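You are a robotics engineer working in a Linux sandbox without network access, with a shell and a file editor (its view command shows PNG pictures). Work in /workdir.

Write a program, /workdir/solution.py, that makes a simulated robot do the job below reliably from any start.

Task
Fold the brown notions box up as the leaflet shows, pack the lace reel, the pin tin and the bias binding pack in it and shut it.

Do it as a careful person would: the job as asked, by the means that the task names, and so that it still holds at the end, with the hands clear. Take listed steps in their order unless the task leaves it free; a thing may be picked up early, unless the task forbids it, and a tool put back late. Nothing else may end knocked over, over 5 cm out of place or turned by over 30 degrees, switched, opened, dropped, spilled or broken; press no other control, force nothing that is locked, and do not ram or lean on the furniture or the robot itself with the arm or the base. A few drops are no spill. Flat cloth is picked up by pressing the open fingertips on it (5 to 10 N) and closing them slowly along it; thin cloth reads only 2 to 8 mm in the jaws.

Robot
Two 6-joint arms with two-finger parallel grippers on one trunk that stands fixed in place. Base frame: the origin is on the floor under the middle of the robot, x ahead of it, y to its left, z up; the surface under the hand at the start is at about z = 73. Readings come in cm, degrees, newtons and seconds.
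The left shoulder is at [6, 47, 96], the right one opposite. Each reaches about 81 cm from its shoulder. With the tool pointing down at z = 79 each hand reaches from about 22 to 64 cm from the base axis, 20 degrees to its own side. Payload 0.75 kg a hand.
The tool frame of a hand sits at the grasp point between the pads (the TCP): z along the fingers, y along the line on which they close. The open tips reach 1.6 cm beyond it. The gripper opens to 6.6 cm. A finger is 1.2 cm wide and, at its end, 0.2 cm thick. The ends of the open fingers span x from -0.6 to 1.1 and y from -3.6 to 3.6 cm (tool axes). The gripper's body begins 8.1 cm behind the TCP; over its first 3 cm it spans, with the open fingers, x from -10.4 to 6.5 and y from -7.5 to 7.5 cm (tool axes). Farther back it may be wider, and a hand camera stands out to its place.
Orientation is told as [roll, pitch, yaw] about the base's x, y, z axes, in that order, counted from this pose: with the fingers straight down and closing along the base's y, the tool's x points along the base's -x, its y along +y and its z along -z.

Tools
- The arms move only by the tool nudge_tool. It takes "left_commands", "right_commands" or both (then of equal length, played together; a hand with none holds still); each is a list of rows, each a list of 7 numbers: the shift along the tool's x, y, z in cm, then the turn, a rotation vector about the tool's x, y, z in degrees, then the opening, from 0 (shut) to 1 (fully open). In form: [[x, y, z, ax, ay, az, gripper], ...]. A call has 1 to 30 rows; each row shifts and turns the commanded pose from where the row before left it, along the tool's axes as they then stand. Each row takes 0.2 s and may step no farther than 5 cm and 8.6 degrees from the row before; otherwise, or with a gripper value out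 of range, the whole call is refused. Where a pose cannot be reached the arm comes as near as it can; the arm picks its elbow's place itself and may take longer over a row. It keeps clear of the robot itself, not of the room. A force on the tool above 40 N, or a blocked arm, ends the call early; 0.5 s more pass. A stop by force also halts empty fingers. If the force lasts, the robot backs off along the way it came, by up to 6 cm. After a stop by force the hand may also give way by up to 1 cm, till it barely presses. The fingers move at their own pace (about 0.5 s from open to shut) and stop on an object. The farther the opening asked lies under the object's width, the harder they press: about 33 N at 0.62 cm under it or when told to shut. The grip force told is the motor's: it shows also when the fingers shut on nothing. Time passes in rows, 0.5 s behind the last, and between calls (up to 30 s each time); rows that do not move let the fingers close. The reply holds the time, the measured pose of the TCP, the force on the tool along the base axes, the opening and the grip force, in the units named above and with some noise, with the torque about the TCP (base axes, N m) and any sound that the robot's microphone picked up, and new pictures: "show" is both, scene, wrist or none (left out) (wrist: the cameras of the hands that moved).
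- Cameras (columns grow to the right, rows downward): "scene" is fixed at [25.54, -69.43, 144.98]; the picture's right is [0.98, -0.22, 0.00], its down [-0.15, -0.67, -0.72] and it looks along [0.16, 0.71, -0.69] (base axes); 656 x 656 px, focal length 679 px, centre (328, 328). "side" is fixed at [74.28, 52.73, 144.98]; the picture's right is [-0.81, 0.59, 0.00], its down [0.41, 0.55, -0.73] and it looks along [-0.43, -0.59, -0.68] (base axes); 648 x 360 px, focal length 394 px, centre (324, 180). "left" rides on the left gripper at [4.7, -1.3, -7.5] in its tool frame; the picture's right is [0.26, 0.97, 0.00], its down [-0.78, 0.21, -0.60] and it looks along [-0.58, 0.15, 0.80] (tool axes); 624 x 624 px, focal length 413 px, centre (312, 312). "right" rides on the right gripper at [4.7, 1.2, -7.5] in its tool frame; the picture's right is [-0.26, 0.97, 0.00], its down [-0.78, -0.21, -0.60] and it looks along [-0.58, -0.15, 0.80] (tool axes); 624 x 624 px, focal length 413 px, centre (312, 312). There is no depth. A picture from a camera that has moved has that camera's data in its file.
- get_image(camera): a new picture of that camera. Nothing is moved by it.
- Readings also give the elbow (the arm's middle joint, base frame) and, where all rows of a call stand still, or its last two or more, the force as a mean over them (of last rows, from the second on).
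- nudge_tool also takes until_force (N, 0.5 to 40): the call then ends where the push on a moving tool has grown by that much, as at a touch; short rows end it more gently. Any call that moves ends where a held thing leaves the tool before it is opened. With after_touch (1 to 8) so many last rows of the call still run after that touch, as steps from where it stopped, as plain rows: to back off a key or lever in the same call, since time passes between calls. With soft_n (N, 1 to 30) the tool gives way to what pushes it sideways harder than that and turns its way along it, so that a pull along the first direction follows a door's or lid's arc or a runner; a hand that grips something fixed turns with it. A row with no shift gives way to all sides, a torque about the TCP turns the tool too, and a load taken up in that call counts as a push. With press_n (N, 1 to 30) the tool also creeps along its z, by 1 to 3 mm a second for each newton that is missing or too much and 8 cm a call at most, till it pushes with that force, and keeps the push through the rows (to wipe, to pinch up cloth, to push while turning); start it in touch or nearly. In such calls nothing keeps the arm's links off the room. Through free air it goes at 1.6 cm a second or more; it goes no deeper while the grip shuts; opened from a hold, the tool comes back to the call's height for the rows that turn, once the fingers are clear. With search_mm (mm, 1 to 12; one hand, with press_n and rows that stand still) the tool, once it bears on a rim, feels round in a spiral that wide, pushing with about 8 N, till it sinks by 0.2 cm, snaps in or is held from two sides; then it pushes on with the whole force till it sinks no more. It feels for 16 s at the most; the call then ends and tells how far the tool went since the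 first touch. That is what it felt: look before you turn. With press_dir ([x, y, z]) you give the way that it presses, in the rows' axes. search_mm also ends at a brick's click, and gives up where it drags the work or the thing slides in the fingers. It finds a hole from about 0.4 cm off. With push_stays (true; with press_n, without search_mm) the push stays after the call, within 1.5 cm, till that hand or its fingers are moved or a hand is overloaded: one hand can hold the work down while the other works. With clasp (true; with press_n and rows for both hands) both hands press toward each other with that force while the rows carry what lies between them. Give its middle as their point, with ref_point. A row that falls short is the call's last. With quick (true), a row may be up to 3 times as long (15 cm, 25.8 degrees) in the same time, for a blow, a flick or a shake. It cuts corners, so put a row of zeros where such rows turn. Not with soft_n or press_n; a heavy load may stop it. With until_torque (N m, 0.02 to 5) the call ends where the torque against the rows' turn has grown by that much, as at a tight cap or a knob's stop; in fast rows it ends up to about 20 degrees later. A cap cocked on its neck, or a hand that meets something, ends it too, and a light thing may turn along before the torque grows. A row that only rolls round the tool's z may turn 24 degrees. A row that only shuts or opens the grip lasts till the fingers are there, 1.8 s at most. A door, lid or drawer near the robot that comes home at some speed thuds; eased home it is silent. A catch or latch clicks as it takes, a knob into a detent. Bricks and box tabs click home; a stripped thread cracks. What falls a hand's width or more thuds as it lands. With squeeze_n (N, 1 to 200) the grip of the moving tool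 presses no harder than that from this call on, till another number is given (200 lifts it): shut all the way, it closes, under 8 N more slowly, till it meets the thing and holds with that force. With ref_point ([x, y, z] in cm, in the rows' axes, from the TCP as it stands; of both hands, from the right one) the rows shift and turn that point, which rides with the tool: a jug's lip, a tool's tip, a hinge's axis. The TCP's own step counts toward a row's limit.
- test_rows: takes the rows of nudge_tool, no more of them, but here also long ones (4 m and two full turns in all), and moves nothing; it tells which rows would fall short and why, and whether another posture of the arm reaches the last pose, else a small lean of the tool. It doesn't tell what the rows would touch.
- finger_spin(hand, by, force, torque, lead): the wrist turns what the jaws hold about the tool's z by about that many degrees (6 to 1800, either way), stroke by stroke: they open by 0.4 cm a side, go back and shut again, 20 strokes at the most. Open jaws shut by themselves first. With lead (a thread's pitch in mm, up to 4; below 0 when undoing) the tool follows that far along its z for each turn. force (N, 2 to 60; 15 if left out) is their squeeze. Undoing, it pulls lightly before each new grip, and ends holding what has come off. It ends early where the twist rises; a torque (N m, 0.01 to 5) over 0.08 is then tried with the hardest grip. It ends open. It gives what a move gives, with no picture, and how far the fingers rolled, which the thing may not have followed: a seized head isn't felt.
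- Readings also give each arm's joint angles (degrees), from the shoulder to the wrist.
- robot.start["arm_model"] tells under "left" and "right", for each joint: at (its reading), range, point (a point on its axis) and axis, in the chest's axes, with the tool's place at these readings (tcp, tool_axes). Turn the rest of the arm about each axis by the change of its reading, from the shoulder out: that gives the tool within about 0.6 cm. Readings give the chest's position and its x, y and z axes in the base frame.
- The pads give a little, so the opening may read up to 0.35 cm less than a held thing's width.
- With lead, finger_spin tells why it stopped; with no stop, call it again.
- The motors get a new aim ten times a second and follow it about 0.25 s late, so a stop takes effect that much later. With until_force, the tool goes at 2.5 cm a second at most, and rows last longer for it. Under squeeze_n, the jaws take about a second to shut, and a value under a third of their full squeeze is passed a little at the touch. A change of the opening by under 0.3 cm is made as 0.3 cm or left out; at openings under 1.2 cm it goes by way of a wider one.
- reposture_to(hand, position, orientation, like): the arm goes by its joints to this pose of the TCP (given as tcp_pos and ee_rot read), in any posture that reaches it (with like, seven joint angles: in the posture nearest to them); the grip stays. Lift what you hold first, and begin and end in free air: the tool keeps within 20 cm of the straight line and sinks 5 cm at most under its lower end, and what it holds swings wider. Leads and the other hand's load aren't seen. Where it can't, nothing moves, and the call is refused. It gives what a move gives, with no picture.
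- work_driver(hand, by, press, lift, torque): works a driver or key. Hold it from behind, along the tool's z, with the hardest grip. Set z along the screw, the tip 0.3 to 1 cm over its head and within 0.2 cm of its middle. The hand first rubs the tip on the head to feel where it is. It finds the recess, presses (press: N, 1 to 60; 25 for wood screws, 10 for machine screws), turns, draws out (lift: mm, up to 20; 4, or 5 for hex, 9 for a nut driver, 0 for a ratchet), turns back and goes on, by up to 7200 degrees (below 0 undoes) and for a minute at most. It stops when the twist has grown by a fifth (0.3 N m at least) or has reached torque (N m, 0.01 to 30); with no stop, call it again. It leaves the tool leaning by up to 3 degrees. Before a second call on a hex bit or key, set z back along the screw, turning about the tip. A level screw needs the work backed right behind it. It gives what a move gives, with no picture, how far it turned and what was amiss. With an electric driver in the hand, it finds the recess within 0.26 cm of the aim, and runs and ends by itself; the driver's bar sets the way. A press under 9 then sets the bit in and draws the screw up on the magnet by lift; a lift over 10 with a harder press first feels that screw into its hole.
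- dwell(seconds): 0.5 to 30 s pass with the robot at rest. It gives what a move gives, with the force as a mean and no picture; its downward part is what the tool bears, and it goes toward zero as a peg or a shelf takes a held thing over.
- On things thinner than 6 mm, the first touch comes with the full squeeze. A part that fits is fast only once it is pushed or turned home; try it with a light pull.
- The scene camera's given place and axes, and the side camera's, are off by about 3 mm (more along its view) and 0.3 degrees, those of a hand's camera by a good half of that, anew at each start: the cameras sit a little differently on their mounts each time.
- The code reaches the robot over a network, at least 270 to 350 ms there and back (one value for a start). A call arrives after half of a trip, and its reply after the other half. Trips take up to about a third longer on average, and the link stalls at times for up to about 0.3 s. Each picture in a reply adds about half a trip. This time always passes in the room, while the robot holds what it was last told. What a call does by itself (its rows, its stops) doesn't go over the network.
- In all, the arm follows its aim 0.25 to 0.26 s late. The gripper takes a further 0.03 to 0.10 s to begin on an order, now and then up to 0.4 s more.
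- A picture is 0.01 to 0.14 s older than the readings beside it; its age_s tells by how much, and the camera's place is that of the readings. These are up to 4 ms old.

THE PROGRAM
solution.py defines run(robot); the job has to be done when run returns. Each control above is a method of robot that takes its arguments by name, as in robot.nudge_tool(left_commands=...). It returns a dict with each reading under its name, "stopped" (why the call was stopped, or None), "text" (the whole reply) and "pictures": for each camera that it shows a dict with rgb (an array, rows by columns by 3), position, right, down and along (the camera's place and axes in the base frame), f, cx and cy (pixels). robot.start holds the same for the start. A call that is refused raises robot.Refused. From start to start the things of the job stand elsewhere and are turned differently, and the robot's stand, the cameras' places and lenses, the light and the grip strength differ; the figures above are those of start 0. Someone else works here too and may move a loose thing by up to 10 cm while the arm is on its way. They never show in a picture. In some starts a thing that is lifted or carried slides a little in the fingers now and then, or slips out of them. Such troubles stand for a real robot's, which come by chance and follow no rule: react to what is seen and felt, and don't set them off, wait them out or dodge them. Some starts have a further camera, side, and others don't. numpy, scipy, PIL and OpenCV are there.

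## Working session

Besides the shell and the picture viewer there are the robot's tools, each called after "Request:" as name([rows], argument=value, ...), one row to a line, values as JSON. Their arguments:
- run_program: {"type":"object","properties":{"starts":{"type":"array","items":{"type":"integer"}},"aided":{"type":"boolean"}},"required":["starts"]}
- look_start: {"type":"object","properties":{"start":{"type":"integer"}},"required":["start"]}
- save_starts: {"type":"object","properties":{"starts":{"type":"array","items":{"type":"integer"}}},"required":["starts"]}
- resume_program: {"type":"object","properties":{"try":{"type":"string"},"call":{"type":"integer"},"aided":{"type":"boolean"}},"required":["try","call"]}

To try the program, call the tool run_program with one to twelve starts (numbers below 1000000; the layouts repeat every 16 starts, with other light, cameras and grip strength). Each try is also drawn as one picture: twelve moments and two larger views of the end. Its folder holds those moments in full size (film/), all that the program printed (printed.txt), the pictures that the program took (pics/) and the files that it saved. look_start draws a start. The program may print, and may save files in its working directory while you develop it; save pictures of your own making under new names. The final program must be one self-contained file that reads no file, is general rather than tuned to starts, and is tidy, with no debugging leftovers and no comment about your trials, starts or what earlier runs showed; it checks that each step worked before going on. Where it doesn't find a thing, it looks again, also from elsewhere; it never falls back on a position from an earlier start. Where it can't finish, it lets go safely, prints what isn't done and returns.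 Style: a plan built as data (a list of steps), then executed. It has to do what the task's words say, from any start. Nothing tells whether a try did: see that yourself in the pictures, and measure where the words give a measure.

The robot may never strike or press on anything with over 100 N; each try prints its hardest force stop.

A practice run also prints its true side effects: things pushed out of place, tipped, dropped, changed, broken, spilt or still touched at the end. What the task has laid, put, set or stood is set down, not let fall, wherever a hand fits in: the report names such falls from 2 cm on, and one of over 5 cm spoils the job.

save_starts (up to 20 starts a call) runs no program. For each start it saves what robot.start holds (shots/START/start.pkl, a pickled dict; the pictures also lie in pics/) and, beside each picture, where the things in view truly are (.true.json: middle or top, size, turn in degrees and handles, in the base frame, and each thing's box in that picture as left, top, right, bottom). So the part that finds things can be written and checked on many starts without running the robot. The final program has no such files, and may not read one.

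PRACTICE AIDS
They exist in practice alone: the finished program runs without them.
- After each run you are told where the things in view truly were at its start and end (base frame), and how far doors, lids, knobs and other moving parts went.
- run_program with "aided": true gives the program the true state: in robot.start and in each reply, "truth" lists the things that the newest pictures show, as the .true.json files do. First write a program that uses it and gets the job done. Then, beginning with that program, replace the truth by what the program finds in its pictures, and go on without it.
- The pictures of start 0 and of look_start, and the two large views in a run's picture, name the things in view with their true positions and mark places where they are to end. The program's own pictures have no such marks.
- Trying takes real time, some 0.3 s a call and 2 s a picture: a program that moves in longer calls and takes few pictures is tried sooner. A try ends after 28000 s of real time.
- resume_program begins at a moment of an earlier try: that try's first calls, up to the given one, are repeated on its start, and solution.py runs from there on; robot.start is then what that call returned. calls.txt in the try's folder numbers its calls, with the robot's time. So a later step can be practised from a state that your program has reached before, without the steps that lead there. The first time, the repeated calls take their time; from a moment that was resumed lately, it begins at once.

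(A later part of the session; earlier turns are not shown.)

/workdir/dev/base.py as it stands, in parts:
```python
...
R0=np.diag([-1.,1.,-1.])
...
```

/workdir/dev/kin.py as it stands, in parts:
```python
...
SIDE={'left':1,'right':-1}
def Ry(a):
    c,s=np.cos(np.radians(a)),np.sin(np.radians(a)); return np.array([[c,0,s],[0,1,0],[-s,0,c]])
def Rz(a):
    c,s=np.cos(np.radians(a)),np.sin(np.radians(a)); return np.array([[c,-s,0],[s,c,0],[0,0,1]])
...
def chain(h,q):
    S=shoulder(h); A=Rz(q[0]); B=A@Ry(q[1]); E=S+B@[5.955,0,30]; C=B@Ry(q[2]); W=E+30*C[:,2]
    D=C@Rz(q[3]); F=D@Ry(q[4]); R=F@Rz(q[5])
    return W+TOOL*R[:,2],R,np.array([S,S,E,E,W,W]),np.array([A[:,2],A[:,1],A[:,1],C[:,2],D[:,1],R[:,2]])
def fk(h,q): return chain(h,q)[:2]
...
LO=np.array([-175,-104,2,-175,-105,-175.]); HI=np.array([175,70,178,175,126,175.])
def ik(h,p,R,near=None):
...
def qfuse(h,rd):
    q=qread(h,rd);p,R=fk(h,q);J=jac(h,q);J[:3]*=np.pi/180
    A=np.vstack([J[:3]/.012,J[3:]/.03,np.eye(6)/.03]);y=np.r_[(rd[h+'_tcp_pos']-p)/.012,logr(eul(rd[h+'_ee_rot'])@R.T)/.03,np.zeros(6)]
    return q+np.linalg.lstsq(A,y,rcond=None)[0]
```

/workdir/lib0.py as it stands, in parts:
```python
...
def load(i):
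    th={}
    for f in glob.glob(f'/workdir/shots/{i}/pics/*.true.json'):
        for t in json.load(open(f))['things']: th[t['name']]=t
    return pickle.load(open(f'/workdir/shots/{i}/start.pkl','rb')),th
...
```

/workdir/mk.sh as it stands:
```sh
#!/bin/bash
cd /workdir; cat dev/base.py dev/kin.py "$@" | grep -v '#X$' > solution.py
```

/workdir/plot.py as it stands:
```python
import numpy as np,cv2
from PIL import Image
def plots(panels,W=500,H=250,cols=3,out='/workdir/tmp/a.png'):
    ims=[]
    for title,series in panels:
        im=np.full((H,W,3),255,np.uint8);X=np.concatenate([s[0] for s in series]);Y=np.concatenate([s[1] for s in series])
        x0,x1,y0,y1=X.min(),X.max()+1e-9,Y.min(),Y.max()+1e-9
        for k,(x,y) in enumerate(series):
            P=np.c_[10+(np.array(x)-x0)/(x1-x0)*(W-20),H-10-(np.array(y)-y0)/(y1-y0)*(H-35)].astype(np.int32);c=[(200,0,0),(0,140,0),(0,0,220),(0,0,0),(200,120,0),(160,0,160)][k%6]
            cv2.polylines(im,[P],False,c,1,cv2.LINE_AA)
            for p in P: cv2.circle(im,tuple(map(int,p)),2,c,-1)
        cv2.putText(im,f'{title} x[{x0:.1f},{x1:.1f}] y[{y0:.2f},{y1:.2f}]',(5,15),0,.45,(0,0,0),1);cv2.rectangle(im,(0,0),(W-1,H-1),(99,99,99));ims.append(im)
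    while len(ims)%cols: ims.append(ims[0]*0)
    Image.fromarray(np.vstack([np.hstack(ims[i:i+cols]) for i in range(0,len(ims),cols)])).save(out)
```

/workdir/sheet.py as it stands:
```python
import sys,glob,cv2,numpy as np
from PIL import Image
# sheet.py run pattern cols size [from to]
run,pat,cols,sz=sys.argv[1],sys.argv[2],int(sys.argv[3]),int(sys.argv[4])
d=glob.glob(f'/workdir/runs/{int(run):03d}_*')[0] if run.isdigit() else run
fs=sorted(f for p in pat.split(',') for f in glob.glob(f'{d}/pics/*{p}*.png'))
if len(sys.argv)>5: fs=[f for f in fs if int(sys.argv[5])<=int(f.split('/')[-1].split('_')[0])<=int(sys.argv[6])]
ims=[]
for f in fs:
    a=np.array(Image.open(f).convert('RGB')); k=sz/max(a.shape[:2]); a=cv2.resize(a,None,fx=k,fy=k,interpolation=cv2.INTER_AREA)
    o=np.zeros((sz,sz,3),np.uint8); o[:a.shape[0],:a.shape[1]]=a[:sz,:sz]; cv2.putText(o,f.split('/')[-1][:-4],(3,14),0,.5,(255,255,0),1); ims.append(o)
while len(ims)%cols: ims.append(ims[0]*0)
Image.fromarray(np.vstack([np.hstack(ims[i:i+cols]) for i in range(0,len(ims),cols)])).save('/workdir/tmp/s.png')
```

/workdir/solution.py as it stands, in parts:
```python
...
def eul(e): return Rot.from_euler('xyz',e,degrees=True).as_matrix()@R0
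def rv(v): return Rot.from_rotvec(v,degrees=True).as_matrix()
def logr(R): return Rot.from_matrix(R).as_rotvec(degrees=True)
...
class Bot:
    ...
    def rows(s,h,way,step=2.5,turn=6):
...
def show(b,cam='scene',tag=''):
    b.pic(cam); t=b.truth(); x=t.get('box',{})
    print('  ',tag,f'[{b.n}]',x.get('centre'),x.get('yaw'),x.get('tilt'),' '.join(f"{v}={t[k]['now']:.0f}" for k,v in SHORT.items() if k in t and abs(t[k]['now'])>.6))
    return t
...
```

Request:
run_program(starts=[9])

```text
start 9: the program ran to its end; ended at 104 s after 100 calls; force stops 0; side effects: none; picture: runs/008_start9/film.png
truly, at the start (base frame, cm): brown notions box middle [44.6, -11.6, 73.1], turned 3.0 degrees; lace reel middle [44.2, 34.4, 73.9], turned -4.0 degrees; brown notions box inside top [44.6, -11.4, 73.3], turned 3.0 degrees; pin tin middle [34.6, -34.6, 73.9], turned 95.0 degrees; bias binding pack middle [32.8, 25.2, 73.8], turned -43.0 degrees; brown notions box left front ear middle [34.0, -21.6, 73.1], turned to -0.0 degrees (shut 90.0, open 0.0); brown notions box left side middle [33.5, -12.1, 73.1], turned to 0.0 degrees (shut 90.0, open 0.0); brown notions box front wall middle [45.0, -20.9, 73.1], turned to -0.0 degrees (shut 90.0, open 0.0); brown notions box wall top middle [45.1, -23.6, 73.1], turned to -0.0 degrees (shut 90.0, open 0.0); brown notions box inner wall middle [45.3, -26.3, 73.1], turned to 0.0 degrees (shut 90.0, open 0.0); brown notions box lid flap middle [43.4, 14.9, 73.1], turned to 0.0 degrees (shut 90.0, open 0.0); brown notions box left back ear middle [33.1, -2.8, 73.1], turned to 0.0 degrees (shut 90.0, open 0.0); brown notions box back wall middle [44.2, -2.3, 73.1], turned to -0.0 degrees (shut 90.0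, open 0.0); brown notions box left lid wing middle [33.8, 6.4, 73.1], turned to 0.0 degrees (shut 90.0, open 0.0); brown notions box lid middle [43.8, 6.5, 73.1], turned to -0.0 degrees (shut 90.0, open 0.0); brown notions box right front ear middle [56.1, -20.6, 73.1], turned to -0.0 degrees (shut 90.0, open 0.0)
truly, at the end (base frame, cm): brown notions box middle [44.6, -11.6, 73.1], turned 3.0 degrees; lace reel middle [44.2, 34.4, 73.9], turned -4.0 degrees; brown notions box inside top [44.6, -11.4, 73.3], turned 3.0 degrees; pin tin middle [34.6, -34.6, 73.9], turned 95.0 degrees; bias binding pack middle [32.8, 25.2, 73.8], turned -43.0 degrees; brown notions box left back ear middle [33.1, -2.8, 73.1], turned to 0.0 degrees (shut 90.0, open 0.0); brown notions box left lid wing middle [33.8, 6.4, 73.1], turned to 0.0 degrees (shut 90.0, open 0.0); brown notions box back wall middle [44.2, -2.3, 73.1], turned to -0.0 degrees (shut 90.0, open 0.0); brown notions box lid middle [43.8, 6.5, 73.1], turned to -0.0 degrees (shut 90.0, open 0.0); brown notions box left side middle [33.5, -12.1, 73.1], turned to 0.0 degrees (shut 90.0, open 0.0); brown notions box lid flap middle [43.4, 14.9, 73.1], turned to 0.0 degrees (shut 90.0, open 0.0); brown notions box right back ear middle [55.2, -1.8, 73.1], turned to 0.0 degrees (shut 90.0, open 0.0); brown notions box right lid wing middle [53.8, 7.3, 73.1], turned to 0.0 degrees (shut 90.0, open 0.0); brown notions box left front ear middle [34.0, -21.6, 73.1], turned to -0.0 degrees (shut 90.0, open 0.0); brown notions box front wall middle [45.0, -20.9, 73.1], turned to -0.0 degrees (shut 90.0, open 0.0); brown notions box right side middle [55.6, -11.1, 73.1], turned to 0.0 degrees (shut 90.0, open 0.0)
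truly, parts that move: brown notions box left front ear turns from 90 (shut) to 0 (open) degrees: -0 at the start, -0 to -0 on the way, -0 at the end; brown notions box left side turns from 90 (shut) to 0 (open) degrees: 0 at the start, 0 to 0 on the way, 0 at the end; brown notions box front wall turns from 90 (shut) to 0 (open) degrees: -0 at the start, -0 to -0 on the way, -0 at the end; brown notions box wall top turns from 90 (shut) to 0 (open) degrees: -0 at the start, -0 to -0 on the way, -0 at the end; brown notions box inner wall turns from 90 (shut) to 0 (open) degrees: 0 at the start, 0 to 0 on the way, 0 at the end; brown notions box lid flap turns from 90 (shut) to 0 (open) degrees: 0 at the start, 0 to 0 on the way, 0 at the end; brown notions box left back ear turns from 90 (shut) to 0 (open) degrees: 0 at the start, 0 to 0 on the way, 0 at the end; brown notions box back wall turns from 90 (shut) to 0 (open) degrees: -0 at the start, -0 to -0 on the way, -0 at the end
[40.2 35.3 75.8  9.6 55.6 30.2]
```

```bash
cd /workdir; python3 -c "
import sys;sys.path.insert(0,'dev')
from kin import *;from base import *;from plot import *
L=pickle.load(open('runs/008_start9/log.pkl','rb'))
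C=np.array([l[0] for l in L]);Q=np.array([qfuse('right',l[1]) for l in L])
plots([(f'j{j}',[(C[a:b,j],(C-Q)[a:b,j]) for a,b in((0,30),(30,60),(60,90),(89,98))]) for j in range(6)])
"
```

```text
(no output)
```

View /workdir/tmp/a.png

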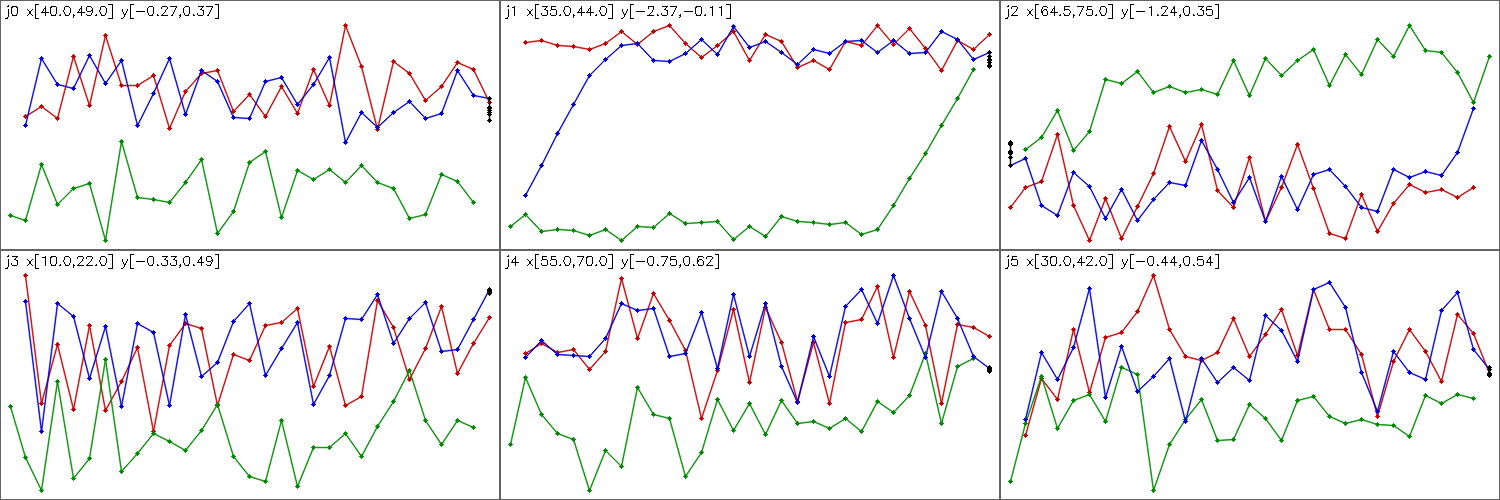

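```bash
cd /workdir
cat > dev/mot.py <<'E'
CAL={(4,'left'):[-.9,-.23,.47,.1,-2.12,-.9],(4,'right'):[-.88,.3,-.42,.36,2.1,.16],(9,'left'):[.59,-.13,.33,-1.18,.07,1.61],(9,'right'):[1.1,.01,.17,-2.07,-1.11,2.33]}
def lag(h,q,s):
    p,R,P,A=chain(h,q); t=np.zeros(6)
    for k,c,m in((1,(P[1]+P[2])/2,.8),(2,(P[2]+P[4])/2,.7),(4,P[4]+R[:,2]*7,.9)):
        for j in(1,2):
            if j<=k: t[j]+=np.cross((c-P[j])/100,[0,0,-9.81*m])@A[j]
    return np.array([0,-.145*t[1],-.11*t[2],0,0,0])+s*np.array([.12,.35+.055*abs(t[1]),.3,.15,.2,.15])
class Arm:
    def __init__(a,h,rd,off):
        a.h=h; a.off=np.array(off,float); a.sync(rd); a.g=min(1,rd[h+'_width']/6.6)
    def sync(a,rd):
        a.q=qfuse(a.h,rd); a.aim=(np.array(rd[a.h+'_tcp_pos']),eul(rd[a.h+'_ee_rot'])); a.s=np.zeros(6)
    def want(a): return fk(a.h,a.q+a.off)
    def solve(a,p,R):
        q=ik(a.h,p,R,a.q+a.off)
        if q is None or (q<LO+1).any() or (q>HI-1).any() or q[2]<20: raise RuntimeError(f'unreachable {a.h} {p} {q}')
        return q-a.off
    def row(a,q,g):
        a.s=np.clip(a.s+(q-a.q)/.12,-1,1); a.q=q; a.g=g
        p,R=fk(a.h,q+lag(a.h,q,a.s)); P,Q=a.aim; a.aim=(p,R)
        return [float(x) for x in(*(Q.T@(p-P)),*logr(Q.T@R),g)]
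class Rob:
    def __init__(s,robot,st,box=None):
        s.r=robot; s.rd=dict(robot.start); s.last=robot.start; s.n=0; s.box=box
        s.arm={h:Arm(h,s.rd,CAL[st,h]) for h in SIDE}
    take=Bot.take; pic=Bot.pic; truth=Bot.truth
    def true(s,h): return fk(h,qfuse(h,s.rd)+s.arm[h].off)
    def go(s,left=None,right=None,step=2.5,turn=5,log=True,joint=False,**kw):
        W={h:w for h,w in(('left',left),('right',right)) if w}; rows={h:[] for h in W}
        for i in range(max(map(len,W.values()))):
            seg={}; n=1
            for h,w in W.items():
                a=s.arm[h]; p,R=a.want(); x=w[min(i,len(w)-1)]
                p2=p if x[0] is None else np.asarray(x[0],float); R2=R if x[1] is None else x[1]; g=a.g if len(x)<3 or x[2] is None else min(1,x[2]/6.6)
                d=logr(R.T@R2); seg[h]=(p,R,p2,d,g,a.q,a.solve(p2,R2) if joint else None)
                n=max(n,np.linalg.norm(p2-p)/step,np.linalg.norm(d)/turn)
                if joint: n=max(n,np.abs(seg[h][6]-a.q).max()/turn*1.2)
            n=int(np.ceil(n-1e-6))
            for k in range(1,n+1):
                for h,(p,R,p2,d,g,q1,q2) in seg.items():
                    a=s.arm[h]; rows[h].append(a.row(q1+(q2-q1)*k/n if joint else a.solve(p+(p2-p)*k/n,R@rv(d*k/n)),g))
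        for i in range(0,len(next(iter(rows.values()))),30):
            r=s.take(s.r.nudge_tool(**{h+'_commands':v[i:i+30] for h,v in rows.items()},**kw))
            extra=[l for l in r['text'].split('\n') if ':' not in l[:45] or l.startswith(('stopped','sound','heard'))]
            if extra: print('   TXT',extra)
            if r['stopped']:
                for h in W: s.arm[h].sync(s.rd)
                break
        if log:
            for h in W: s.tell(h)
        return r
    def tell(s,h):
        p,R=s.true(h); c,C=s.arm[h].want()
        print(f"#{s.n} t={s.rd['time_s']:.0f} {h[0]} e={(p-c).round(2)} er={logr(R@C.T).round(1)} F={np.array(s.rd[h+'_ft_force']).round(0)} w={s.rd[h+'_width']}")
    def B(s,u,v,z): return Rz(s.box[2])@[u,v,0]+[s.box[0],s.box[1],73+z]
    def look(s,cam,tag=''):
        t=show(s,cam,tag)
        M={'box':(0,0),'front wall':(0,-9.3),'back wall':(0,9.3),'lid':(0,18.1),'inner wall':(0,-14.75)}
        if 'box' in t:
            ax=[np.array(t[k]['axis'][:2])*sg for k,sg in(('front wall',-1),('back wall',1)) if k in t]
            y=t['box']['yaw']
            if ax: v=np.mean(ax,0); y=(y+np.degrees(np.arctan2(v[1],v[0])))/2
            s.box=np.array([*t['box']['centre'][:2],y])
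        return t
E
cat > dev/e6.py <<'E'
def run(robot):
    b=Rob(robot,9,[44.59,-11.59,2.57]); h='right'
    b.go(left=[([30,36,100],eul([0,0,0]))],log=0)
    Z=Rz(b.box[2]); D=Z@eul([0,0,90])
    def P(a,w,ui,dz,v=-1):
        Q=Z@Ry(a)@Z.T; return (b.B(ui,v,.3+dz)+Q@Z@[-w/2,0,1.6],Q@D,w)
    b.go(right=[P(-3,6.6,-7.2,6)],joint=True)
    b.go(right=[P(-3,6.6,-7.2,1)])
    b.go(right=[P(-3,6.6,-7.2,-.4)],step=.5); b.look(h)
    b.go(right=[P(-3,5.9,-7.2,-.4)]*3); b.look(h)
    for a in(3,10,20,30,40):
        b.go(right=[P(a,5.9 if a<25 else 5.6,-7.2,-.4)],step=.5,turn=2); b.look(h)
    p,R,_=P(40,5.6,-7.2,-.4)
    b.go(right=[(p,R,6.6)]*3); b.look(h)
    b.go(right=[(p+[0,0,6],R,6.6)]); b.look(h)
    robot.dwell(seconds=10);b.look(h)
E
./mk.sh dev/mot.py dev/e6.py
```

```text
(no output)
```

Request:
run_program(starts=[9], aided=true)

```text
start 9: the program ran to its end; ended at 39 s after 23 calls; force stops 0; side effects: none; picture: runs/009_start9/film.png
truly, at the start (base frame, cm): brown notions box middle [44.6, -11.6, 73.1], turned 3.0 degrees; lace reel middle [44.2, 34.4, 73.9], turned -4.0 degrees; brown notions box inside top [44.6, -11.4, 73.3], turned 3.0 degrees; pin tin middle [34.6, -34.6, 73.9], turned 95.0 degrees; bias binding pack middle [32.8, 25.2, 73.8], turned -43.0 degrees; brown notions box left front ear middle [34.0, -21.6, 73.1], turned to -0.0 degrees (shut 90.0, open 0.0); brown notions box left side middle [33.5, -12.1, 73.1], turned to 0.0 degrees (shut 90.0, open 0.0); brown notions box front wall middle [45.0, -20.9, 73.1], turned to -0.0 degrees (shut 90.0, open 0.0); brown notions box wall top middle [45.1, -23.6, 73.1], turned to -0.0 degrees (shut 90.0, open 0.0); brown notions box inner wall middle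 [45.3, -26.3, 73.1], turned to 0.0 degrees (shut 90.0, open 0.0); brown notions box lid flap middle [43.4, 14.9, 73.1], turned to 0.0 degrees (shut 90.0, open 0.0); brown notions box left back ear middle [33.1, -2.8, 73.1], turned to 0.0 degrees (shut 90.0, open 0.0); brown notions box back wall middle [44.2, -2.3, 73.1], turned to -0.0 degrees (shut 90.0, open 0.0); brown notions box left lid wing middle [33.8, 6.4, 73.1], turned to 0.0 degrees (shut 90.0, open 0.0); brown notions box lid middle [43.8, 6.5, 73.1], turned to -0.0 degrees (shut 90.0, open 0.0); brown notions box right front ear middle [56.1, -20.6, 73.1], turned to -0.0 degrees (shut 90.0, open 0.0)
truly, at the end (base frame, cm): brown notions box middle [45.2, -11.6, 73.2], turned 3.0 degrees; lace reel middle [44.2, 34.4, 73.9], turned -4.0 degrees; brown notions box inside top [45.2, -11.4, 73.3], turned 3.0 degrees; pin tin middle [34.6, -34.6, 73.9], turned 95.0 degrees; bias binding pack middle [32.8, 25.2, 73.8], turned -43.0 degrees; brown notions box left side middle [34.2, -12.2, 73.2], turned to 0.0 degrees (shut 90.0, open 0.0); brown notions box left front ear middle [34.8, -21.7, 73.2], turned to 0.0 degrees (shut 90.0, open 0.0); brown notions box left back ear middle [33.6, -3.0, 73.2], turned to 0.0 degrees (shut 90.0, open 0.0); brown notions box front wall middle [45.8, -20.9, 73.2], turned to 0.0 degrees (shut 90.0, open 0.0); brown notions box back wall middle [44.7, -2.2, 73.2], turned to -0.0 degrees (shut 90.0, open 0.0); brown notions box wall top middle [46.0, -23.6, 73.2], turned to -0.0 degrees (shut 90.0, open 0.0); brown notions box inner wall middle [46.1, -26.3, 73.2], turned to -0.0 degrees (shut 90.0, open 0.0); brown notions box right side middle [56.3, -10.9, 73.2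], turned to 0.0 degrees (shut 90.0, open 0.0); brown notions box left lid wing middle [34.1, 6.2, 73.2], turned to 0.0 degrees (shut 90.0, open 0.0); brown notions box lid middle [44.1, 6.5, 73.2], turned to -0.0 degrees (shut 90.0, open 0.0); brown notions box right front ear middle [56.8, -20.4, 73.2], turned to 0.0 degrees (shut 90.0, open 0.0)
truly, parts that move: brown notions box left front ear turns from 90 (shut) to 0 (open) degrees: -0 at the start, -0 to -0 on the way, 0 at the end; brown notions box left side turns from 90 (shut) to 0 (open) degrees: 0 at the start, 0 to 0 on the way, 0 at the end; brown notions box front wall turns from 90 (shut) to 0 (open) degrees: -0 at the start, -0 to -0 on the way, 0 at the end; brown notions box wall top turns from 90 (shut) to 0 (open) degrees: -0 at the start, -0 to -0 on the way, -0 at the end; brown notions box inner wall turns from 90 (shut) to 0 (open) degrees: 0 at the start, 0 to 0 on the way, -0 at the end; brown notions box lid flap turns from 90 (shut) to 0 (open) degrees: 0 at the start, 0 to 0 on the way, 0 at the end; brown notions box left back ear turns from 90 (shut) to 0 (open) degrees: 0 at the start, 0 to 0 on the way, 0 at the end; brown notions box back wall turns from 90 (shut) to 0 (open) degrees: -0 at the start, -0 to -0 on the way, -0 at the end
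   TXT ["left joints allow a turn about the tool's z of: [200.0, -150.0]"]
   TXT ["right joints allow a turn about the tool's z of: [210.0, -130.0]"]
#2 t=7 r e=[0.29 0.32 0.91] er=[ 0.9 -0.7 -0.3] F=[ 1. -1.  3.] w=6.6
   TXT ["right joints allow a turn about the tool's z of: [210.0, -130.0]"]
#3 t=9 r e=[0.36 0.36 0.87] er=[ 0.9 -0.9 -0. ] F=[1. 1. 4.] w=6.6
   TXT ["right joints allow a turn about the tool's z of: [210.0, -130.0]"]
#4 t=10 r e=[0.23 0.22 0.63] er=[ 0.5 -0.5  0. ] F=[-4. -6.  4.] w=6.6
    [5] [44.6, -11.6, 73.1] 3.0 0 
   TXT ["right joints allow a turn about the tool's z of: [210.0, -130.0]"]
#6 t=12 r e=[0.35 0.45 0.73] er=[ 0.7 -0.8  0. ] F=[-7. -6.  3.] w=5.9
    [7] [45.2, -11.6, 73.2] 3.0 0 
   TXT ["right joints allow a turn about the tool's z of: [220.0, -120.0]"]
#8 t=14 r e=[0.41 0.41 0.78] er=[ 0.8 -1.   0.2] F=[-7. -7.  3.] w=5.9
    [9] [45.2, -11.6, 73.2] 3.0 0 
   TXT ["right joints allow a turn about the tool's z of: [230.0, -120.0]"]
#10 t=16 r e=[0.48 0.38 0.77] er=[ 0.9 -1.   0.1] F=[-7. -7.  2.] w=5.9
    [11] [45.2, -11.6, 73.2] 3.0 0 
   TXT ["right joints allow a turn about the tool's z of: [230.0, -110.0]"]
#12 t=18 r e=[0.36 0.46 0.84] er=[ 0.6 -1.2  0.3] F=[-8. -6.  3.] w=5.9
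    [13] [45.2, -11.6, 73.2] 3.0 0 
   TXT ["right joints allow a turn about the tool's z of: [230.0, -110.0]"]
#14 t=20 r e=[0.36 0.39 0.84] er=[ 0.7 -1.2  0.3] F=[-9. -8.  4.] w=5.59
    [15] [45.2, -11.6, 73.2] 3.0 0 
   TXT ["right joints allow a turn about the tool's z of: [230.0, -110.0]"]
#16 t=23 r e=[0.44 0.31 0.75] er=[ 0.8 -0.9 -0.1] F=[-11.  -9.   4.] w=5.59
    [17] [45.2, -11.6, 73.2] 3.0 0 
   TXT ["right joints allow a turn about the tool's z of: [230.0, -110.0]"]
#18 t=25 r e=[0.41 0.34 0.84] er=[ 0.7 -0.7 -0.2] F=[-9. -7.  4.] w=6.55
    [19] [45.2, -11.5, 73.1] 3.0 0 
   TXT ["right joints allow a turn about the tool's z of: [230.0, -110.0]"]
#20 t=27 r e=[0.37 0.28 0.69] er=[ 0.6 -0.9 -0.2] F=[13. 10. -4.] w=6.6
    [21] [45.2, -11.6, 73.2] 3.0 0 
    [22] [45.2, -11.6, 73.2] 3.0 0
```

```bash
cd /workdir; python3 - <<'E'
s=open('dev/mot.py').read()
s=s.replace("""    take=Bot.take;""","""    def anchor(s,h,p=None,R=None):
        a=s.arm[h]; q=qfuse(h,s.rd)
        if p is not None: a.q=q; q2=a.solve(np.asarray(p,float),R); a.s=np.clip((q2-q)/.12,-1,1); q=q2
        a.q=q; p,R=fk(h,q+lag(h,q,a.s)); e=Rot.from_matrix(R@R0).as_euler('xyz',degrees=True); k=-SIDE[h]
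        s.take(s.r.reposture_to(hand=h,position=[float(x) for x in p],orientation=[float(x) for x in e],like=[float(x) for x in(k*q[0],q[1],0,q[2],k*q[3],q[4],k*q[5])])); a.aim=(p,R)
    take=Bot.take;""")
s=s.replace("if ':' not in l[:45] or l.startswith(('stopped','sound','heard'))","if not l.startswith(('left_','right_','time_s','chest','left joints','right joints'))")
open('dev/mot.py','w').write(s)
s=open('dev/e6.py').read()
s=s.replace("b.go(left=[([30,36,100],eul([0,0,0]))],log=0)","b.anchor('left',[30,36,100],eul([0,0,0])); b.anchor(h,[35,-18,92],eul([0,0,30]))")
open('dev/e6.py','w').write(s)
E
./mk.sh dev/mot.py dev/e6.py
```

```text
(no output)
```

Request:
run_program(starts=[9], aided=true)

```text
start 9: the program ran to its end; ended at 38 s after 24 calls; force stops 0; side effects: none; picture: runs/010_start9/film.png
truly, at the start (base frame, cm): brown notions box middle [44.6, -11.6, 73.1], turned 3.0 degrees; lace reel middle [44.2, 34.4, 73.9], turned -4.0 degrees; brown notions box inside top [44.6, -11.4, 73.3], turned 3.0 degrees; pin tin middle [34.6, -34.6, 73.9], turned 95.0 degrees; bias binding pack middle [32.8, 25.2, 73.8], turned -43.0 degrees; brown notions box left front ear middle [34.0, -21.6, 73.1], turned to -0.0 degrees (shut 90.0, open 0.0); brown notions box left side middle [33.5, -12.1, 73.1], turned to 0.0 degrees (shut 90.0, open 0.0); brown notions box front wall middle [45.0, -20.9, 73.1], turned to -0.0 degrees (shut 90.0, open 0.0); brown notions box wall top middle [45.1, -23.6, 73.1], turned to -0.0 degrees (shut 90.0, open 0.0); brown notions box inner wall middle [45.3, -26.3, 73.1], turned to 0.0 degrees (shut 90.0, open 0.0); brown notions box lid flap middle [43.4, 14.9, 73.1], turned to 0.0 degrees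 (shut 90.0, open 0.0); brown notions box left back ear middle [33.1, -2.8, 73.1], turned to 0.0 degrees (shut 90.0, open 0.0); brown notions box back wall middle [44.2, -2.3, 73.1], turned to -0.0 degrees (shut 90.0, open 0.0); brown notions box left lid wing middle [33.8, 6.4, 73.1], turned to 0.0 degrees (shut 90.0, open 0.0); brown notions box lid middle [43.8, 6.5, 73.1], turned to -0.0 degrees (shut 90.0, open 0.0); brown notions box right front ear middle [56.1, -20.6, 73.1], turned to -0.0 degrees (shut 90.0, open 0.0)
truly, at the end (base frame, cm): brown notions box middle [45.8, -11.0, 73.2], turned 3.0 degrees; lace reel middle [44.2, 34.4, 73.9], turned -4.0 degrees; brown notions box inside top [45.8, -10.9, 73.3], turned 3.0 degrees; pin tin middle [34.6, -34.6, 73.9], turned 95.0 degrees; bias binding pack middle [32.8, 25.2, 73.8], turned -43.0 degrees; brown notions box left side middle [34.8, -11.5, 73.2], turned to 0.2 degrees (shut 90.0, open 0.0); brown notions box left front ear middle [35.2, -21.0, 73.2], turned to 0.0 degrees (shut 90.0, open 0.0); brown notions box left back ear middle [34.4, -2.3, 73.2], turned to 0.1 degrees (shut 90.0, open 0.0); brown notions box front wall middle [46.3, -20.3, 73.2], turned to 0.0 degrees (shut 90.0, open 0.0); brown notions box back wall middle [45.4, -1.7, 73.2], turned to -0.0 degrees (shut 90.0, open 0.0); brown notions box wall top middle [46.4, -23.1, 73.2], turned to -0.0 degrees (shut 90.0, open 0.0); brown notions box inner wall middle [46.5, -25.8, 73.2], turned to -0.0 degrees (shut 90.0, open 0.0); brown notions box left lid wing middle [35.0, 6.9, 73.2], turned to 0.0 degrees (shut 90.0, open 0.0); brown notions box right side middle [56.9, -10.5, 73.2], turned to 0.0 degrees (shut 90.0, open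 0.0); brown notions box lid middle [45.0, 7.1, 73.2], turned to 0.0 degrees (shut 90.0, open 0.0); brown notions box right front ear middle [57.3, -20.0, 73.2], turned to 0.0 degrees (shut 90.0, open 0.0)
truly, parts that move: brown notions box left front ear turns from 90 (shut) to 0 (open) degrees: -0 at the start, -0 to -0 on the way, 0 at the end; brown notions box left side turns from 90 (shut) to 0 (open) degrees: 0 at the start, 0 to 0.2 on the way, 0.2 at the end; brown notions box front wall turns from 90 (shut) to 0 (open) degrees: -0 at the start, -0 to -0 on the way, 0 at the end; brown notions box wall top turns from 90 (shut) to 0 (open) degrees: -0 at the start, -0 to -0 on the way, -0 at the end; brown notions box inner wall turns from 90 (shut) to 0 (open) degrees: 0 at the start, 0 to 0 on the way, -0 at the end; brown notions box lid flap turns from 90 (shut) to 0 (open) degrees: 0 at the start, 0 to 0 on the way, 0 at the end; brown notions box left back ear turns from 90 (shut) to 0 (open) degrees: 0 at the start, 0 to 0.1 on the way, 0.1 at the end; brown notions box back wall turns from 90 (shut) to 0 (open) degrees: -0 at the start, -0 to -0 on the way, -0 at the end
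#3 t=7 r e=[ 0.03 -0.07 -0.08] er=[-0.1  0.  -0.1] F=[-1. -1.  3.] w=6.6
#4 t=8 r e=[ 0.02 -0.01  0.08] er=[-0.  -0.2  0.1] F=[ 1. -0.  4.] w=6.6
#5 t=9 r e=[ 0.   -0.03  0.43] er=[-0.  -0.1  0.2] F=[-6. -7. 16.] w=6.6
    [6] [44.6, -11.6, 73.1] 3.0 0 
#7 t=11 r e=[-0.45  0.08  0.37] er=[-0.3  0.3  0.9] F=[-7. -6. 12.] w=5.95
    [8] [44.7, -11.6, 73.2] 3.0 0 
#9 t=13 r e=[-0.24  0.28  0.37] er=[ 0.2 -0.2  0.3] F=[-9. -7. 10.] w=5.85
    [10] [44.9, -11.5, 73.1] 2.0 0 
#11 t=15 r e=[-0.23  0.24  0.38] er=[ 0.1 -0.2  0.1] F=[-9. -8. 10.] w=5.85
    [12] [45.1, -11.4, 73.1] 2.0 0 
#13 t=18 r e=[-0.22  0.29  0.43] er=[-0. -0. -0.] F=[-9. -8. 10.] w=5.8
    [14] [45.3, -11.3, 73.1] 2.0 0 
#15 t=20 r e=[-0.27  0.29  0.49] er=[-0.   0.2  0. ] F=[-11.  -8.   8.] w=5.62
    [16] [45.4, -11.2, 73.1] 2.0 0 
#17 t=22 r e=[-0.28  0.25  0.51] er=[ 0.  -0.1 -0. ] F=[-12.  -9.  10.] w=5.59
    [18] [45.5, -11.2, 73.1] 2.0 0 
#19 t=24 r e=[-0.32  0.44  0.78] er=[-0.1  0.2  0. ] F=[-14.  -9.  12.] w=6.42
    [20] [45.8, -11.0, 73.1] 3.0 0 
#21 t=26 r e=[ 0.04 -0.23 -0.08] er=[-0.1  0.2 -0.2] F=[ 6.  5. -5.] w=6.58
    [22] [45.8, -11.0, 73.2] 3.0 0 
    [23] [45.8, -11.0, 73.2] 3.0 0
```

```bash
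cd /workdir; python3 sheet.py 10 right 5 300 1 99
```

```text
(no output)
```

View /workdir/tmp/s.png

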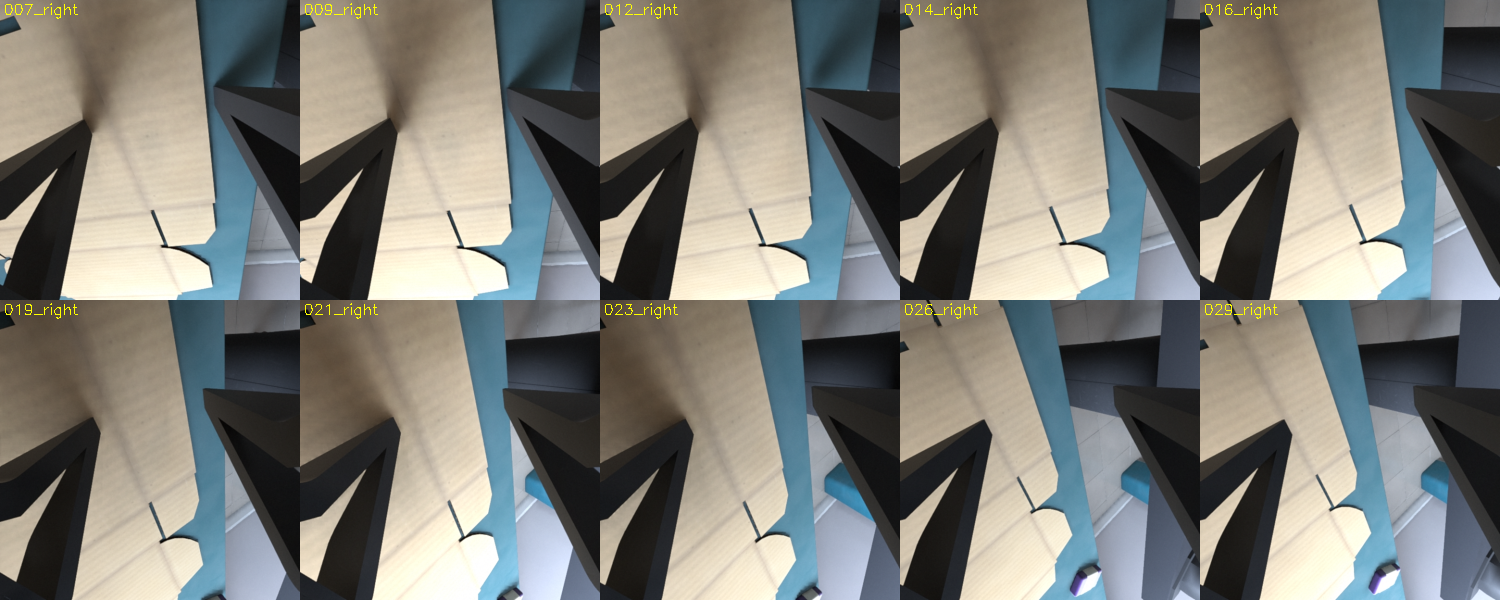

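```bash
cd /workdir; cat > dev/e6.py <<'E'
def run(robot):
    b=Rob(robot,9,[44.59,-11.59,2.57]); h='right'
    b.anchor('left',[30,36,100],eul([0,0,0])); b.anchor(h,[35,-18,92],eul([0,0,30]))
    Z=Rz(b.box[2]); D=Z@eul([0,0,90]); B0=b.B(0,0,0)
    def P(a,w,u,z,sg,v=-1):
        Q=Z@Ry(a)@Z.T; return (B0+Z@[u,v,z]+Q@Z@[sg*w/2,0,1.6],Q@D,w)
    b.go(right=[P(-8,6.6,-14.2,6,1)],joint=True,log=0)
    b.go(right=[P(-8,6.6,-14.2,1,1),P(-8,6.6,-14.2,.05,1)],step=1)
    b.go(right=[P(-8,6.6,-13.0,.05,1)],step=.4); b.look(h)
    b.go(right=[P(-2.6,6.6,-13.0,.0,1),P(-2,6.6,-13.0,-.3,1)],step=.3,turn=2); b.look(h)
    b.go(right=[P(-2,6.1,-6.7,-.1,-1)]*3); b.look(h)
    for a in(3,10,20,30,40):
        b.go(right=[P(a,6.1 if a<25 else 5.8,-6.7,-.1,-1)],step=.5,turn=2); b.look(h)
    p,R,_=P(40,5.8,-6.7,-.1,-1)
    b.go(right=[(p,R,6.6)]*3); b.look(h)
    b.go(right=[(p+[0,0,6],R,6.6)]); b.look(h)
    robot.dwell(seconds=10);b.look(h)
E
./mk.sh dev/mot.py dev/e6.py
```

```text
(no output)
```

Request:
run_program(starts=[9], aided=true)

```text
start 9: the program ran to its end; ended at 41 s after 26 calls; force stops 0; side effects: none; picture: runs/011_start9/film.png
truly, at the start (base frame, cm): brown notions box middle [44.6, -11.6, 73.1], turned 3.0 degrees; lace reel middle [44.2, 34.4, 73.9], turned -4.0 degrees; brown notions box inside top [44.6, -11.4, 73.3], turned 3.0 degrees; pin tin middle [34.6, -34.6, 73.9], turned 95.0 degrees; bias binding pack middle [32.8, 25.2, 73.8], turned -43.0 degrees; brown notions box left front ear middle [34.0, -21.6, 73.1], turned to -0.0 degrees (shut 90.0, open 0.0); brown notions box left side middle [33.5, -12.1, 73.1], turned to 0.0 degrees (shut 90.0, open 0.0); brown notions box front wall middle [45.0, -20.9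, 73.1], turned to -0.0 degrees (shut 90.0, open 0.0); brown notions box wall top middle [45.1, -23.6, 73.1], turned to -0.0 degrees (shut 90.0, open 0.0); brown notions box inner wall middle [45.3, -26.3, 73.1], turned to 0.0 degrees (shut 90.0, open 0.0); brown notions box lid flap middle [43.4, 14.9, 73.1], turned to 0.0 degrees (shut 90.0, open 0.0); brown notions box left back ear middle [33.1, -2.8, 73.1], turned to 0.0 degrees (shut 90.0, open 0.0); brown notions box back wall middle [44.2, -2.3, 73.1], turned to -0.0 degrees (shut 90.0, open 0.0); brown notions box left lid wing middle [33.8, 6.4, 73.1], turned to 0.0 degrees (shut 90.0, open 0.0); brown notions box lid middle [43.8, 6.5, 73.1], turned to -0.0 degrees (shut 90.0, open 0.0); brown notions box right front ear middle [56.1, -20.6, 73.1], turned to -0.0 degrees (shut 90.0, open 0.0)
truly, at the end (base frame, cm): brown notions box middle [45.1, -11.5, 73.2], turned 2.0 degrees; lace reel middle [44.2, 34.4, 73.9], turned -4.0 degrees; brown notions box inside top [45.1, -11.3, 73.3], turned 2.0 degrees; pin tin middle [34.6, -34.6, 73.9], turned 95.0 degrees; bias binding pack middle [32.8, 25.2, 73.8], turned -43.0 degrees; brown notions box left side middle [34.0, -12.0, 73.2], turned to 0.1 degrees (shut 90.0, open 0.0); brown notions box left front ear middle [34.4, -21.4, 73.2], turned to 0.0 degrees (shut 90.0, open 0.0); brown notions box left back ear middle [33.6, -2.7, 73.2], turned to 0.0 degrees (shut 90.0, open 0.0); brown notions box front wall middle [45.5, -20.8, 73.2], turned to 0.0 degrees (shut 90.0, open 0.0); brown notions box back wall middle [44.7, -2.2, 73.2], turned to 0.0 degrees (shut 90.0, open 0.0); brown notions box wall top middle [45.6, -23.5, 73.2], turned to -0.0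 degrees (shut 90.0, open 0.0); brown notions box inner wall middle [45.7, -26.2, 73.2], turned to 0.0 degrees (shut 90.0, open 0.0); brown notions box right side middle [56.1, -11.0, 73.2], turned to 0.0 degrees (shut 90.0, open 0.0); brown notions box left lid wing middle [34.3, 6.5, 73.2], turned to 0.0 degrees (shut 90.0, open 0.0); brown notions box lid middle [44.3, 6.6, 73.2], turned to -0.0 degrees (shut 90.0, open 0.0); brown notions box right front ear middle [56.5, -20.5, 73.2], turned to 0.0 degrees (shut 90.0, open 0.0)
truly, parts that move: brown notions box left front ear turns from 90 (shut) to 0 (open) degrees: -0 at the start, -0 to -0 on the way, 0 at the end; brown notions box left side turns from 90 (shut) to 0 (open) degrees: 0 at the start, 0 to 6.3 on the way, 0.1 at the end; brown notions box front wall turns from 90 (shut) to 0 (open) degrees: -0 at the start, -0 to -0 on the way, 0 at the end; brown notions box wall top turns from 90 (shut) to 0 (open) degrees: -0 at the start, -0 to -0 on the way, -0 at the end; brown notions box inner wall turns from 90 (shut) to 0 (open) degrees: 0 at the start, 0 to 0 on the way, 0 at the end; brown notions box lid flap turns from 90 (shut) to 0 (open) degrees: 0 at the start, 0 to 0 on the way, 0 at the end; brown notions box left back ear turns from 90 (shut) to 0 (open) degrees: 0 at the start, 0 to 0.1 on the way, 0 at the end; brown notions box back wall turns from 90 (shut) to 0 (open) degrees: -0 at the start, -0 to -0 on the way, 0 at the end
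#4 t=8 r e=[-0.14 -0.08 -0.06] er=[-0.2  0.1  0.5] F=[-0. -2.  4.] w=6.6
#5 t=10 r e=[-0.24  0.03 -0.04] er=[-0.1  0.1  0.3] F=[-7. -7.  4.] w=6.6
    [6] [44.7, -11.6, 73.2] 3.0 0 
#7 t=12 r e=[-0.04  0.09  0.32] er=[-0.1 -0.1 -0.1] F=[-7. -7.  9.] w=6.58
    [8] [44.9, -11.5, 73.1] 3.0 0 
#9 t=14 r e=[0.01 0.13 0.35] er=[-0.  -0.1 -0.1] F=[-7. -7. 10.] w=6.24
    [10] [45.1, -11.5, 73.1] 3.0 0 
#11 t=16 r e=[0.02 0.15 0.35] er=[ 0.1 -0.4 -0.1] F=[-8. -8.  9.] w=6.21
    [12] [45.1, -11.5, 73.1] 3.0 0 LS=6
#13 t=18 r e=[0.1  0.18 0.37] er=[ 0.2 -0.5 -0. ] F=[-8. -7.  8.] w=6.06
    [14] [45.1, -11.5, 73.1] 3.0 0 
#15 t=20 r e=[0.09 0.2  0.39] er=[ 0.4 -0.6  0.2] F=[-7. -7.  7.] w=6.06
    [16] [45.1, -11.5, 73.1] 3.0 0 
#17 t=23 r e=[0.04 0.24 0.44] er=[ 0.1 -0.3 -0. ] F=[-9. -7.  8.] w=5.69
    [18] [45.0, -11.5, 73.1] 2.0 0 
#19 t=25 r e=[0.06 0.25 0.5 ] er=[ 0.4 -0.4 -0.1] F=[-10.  -7.   9.] w=5.69
    [20] [45.0, -11.5, 73.1] 2.0 0 
#21 t=27 r e=[-0.12  0.26  0.73] er=[ 0.2  0.3 -0.2] F=[-10.  -8.  12.] w=6.42
    [22] [45.1, -11.5, 73.1] 2.0 0 
#23 t=29 r e=[-0.01 -0.07 -0.18] er=[-0.2  0.1 -0.2] F=[ 6.  5. -5.] w=6.58
    [24] [45.1, -11.5, 73.2] 2.0 0 
    [25] [45.1, -11.5, 73.2] 2.0 0
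```

```bash
cd /workdir; python3 sheet.py 11 right 5 300 1 99
```

```text
(no output)
```

View /workdir/tmp/s.png

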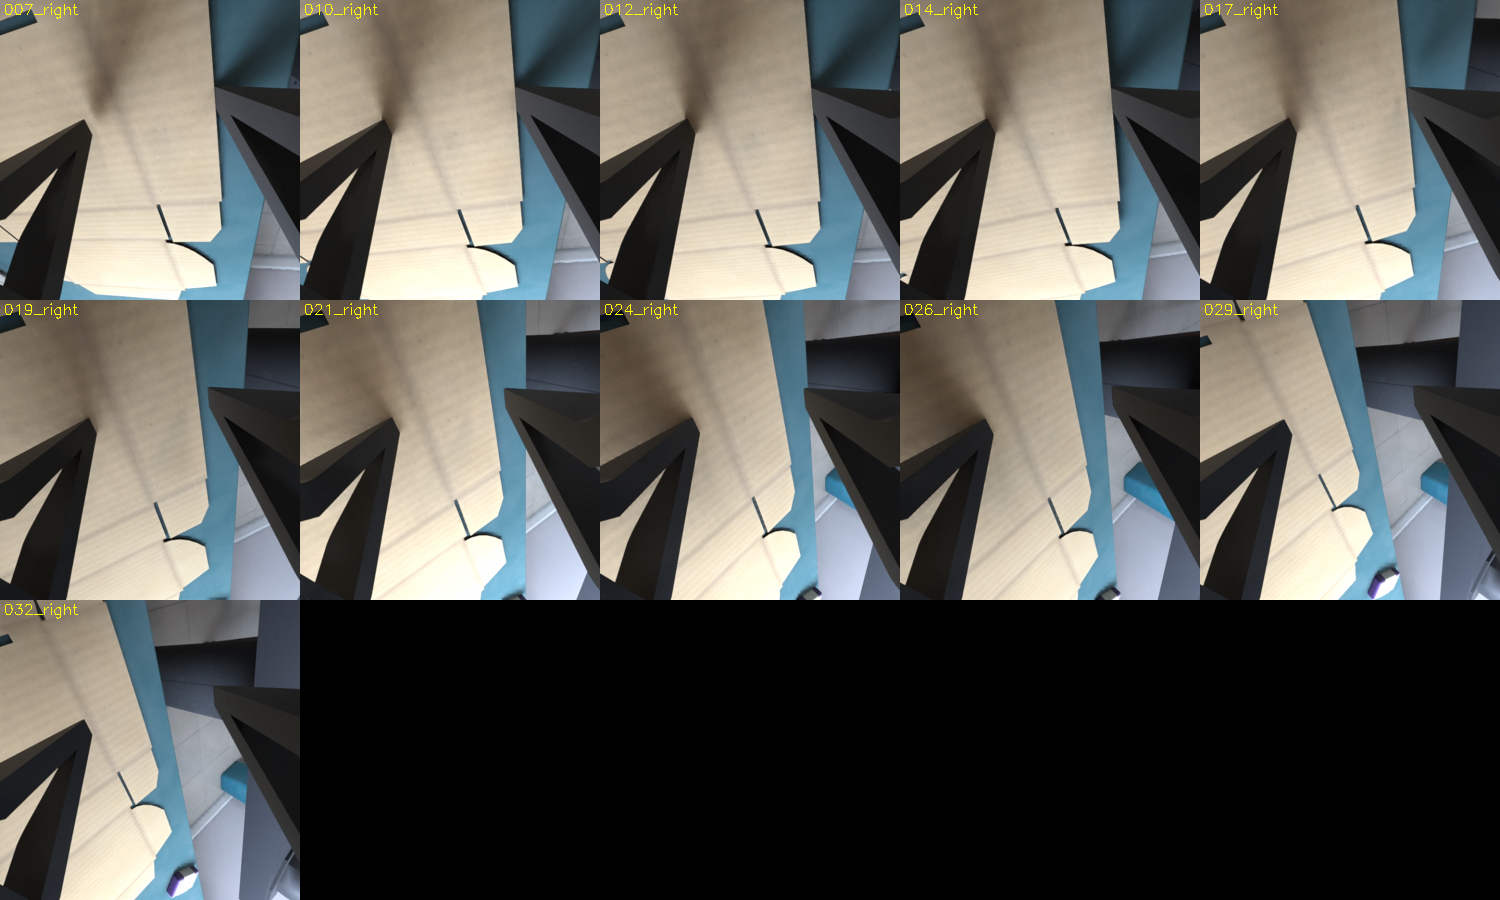

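```bash
cd /workdir; cat > dev/e6.py <<'E'
def run(robot):
    b=Rob(robot,9,[44.59,-11.59,2.57]); h='right'
    b.anchor('left',[30,36,100],eul([0,0,0])); b.anchor(h,[35,-18,92],eul([0,0,30]))
    for press,w1,w2,turn in((-.6,6.1,5.8,3),(-.9,5.9,5.6,4)):
        Z=Rz(b.box[2]); D=Z@eul([0,0,90]); B0=b.B(0,0,0)
        def P(a,w,u,z,sg,v=-1):
            Q=Z@Ry(a)@Z.T; return (B0+Z@[u,v,z]+Q@Z@[sg*w/2,0,1.6],Q@D,w)
        b.go(right=[P(-8,6.6,-14.2,6,1)],joint=True,log=0)
        b.go(right=[P(-8,6.6,-14.2,1,1),P(-8,6.6,-14.2,.05,1)],step=1,log=0)
        b.go(right=[P(-8,6.6,-13.0,.05,1)],step=.4,log=0)
        b.go(right=[P(-2.6,6.6,-13.0,.0,1),P(-2,6.6,-13.0,press,1)],step=.3,turn=2)
        z=press+.25
        b.go(right=[P(-2,w1,-6.6,z,-1)]*2+[P(4,w1,-6.6,z,-1),P(10,w2,-6.6,z,-1),P(30,w2,-6.6,z,-1)],step=1,turn=turn); t=b.look(h)
        p,R,_=P(30,w2,-6.6,z,-1)
        b.go(right=[(p+[0,0,.3],R,6.6)]*3); b.look(h)
        b.go(right=[(p+[0,0,6],R,6.6)]); t=b.look(h)
        robot.dwell(seconds=10);t=b.look(h)
        if t['left side']['now']>2: break
E
./mk.sh dev/mot.py dev/e6.py
```

```text
(no output)
```

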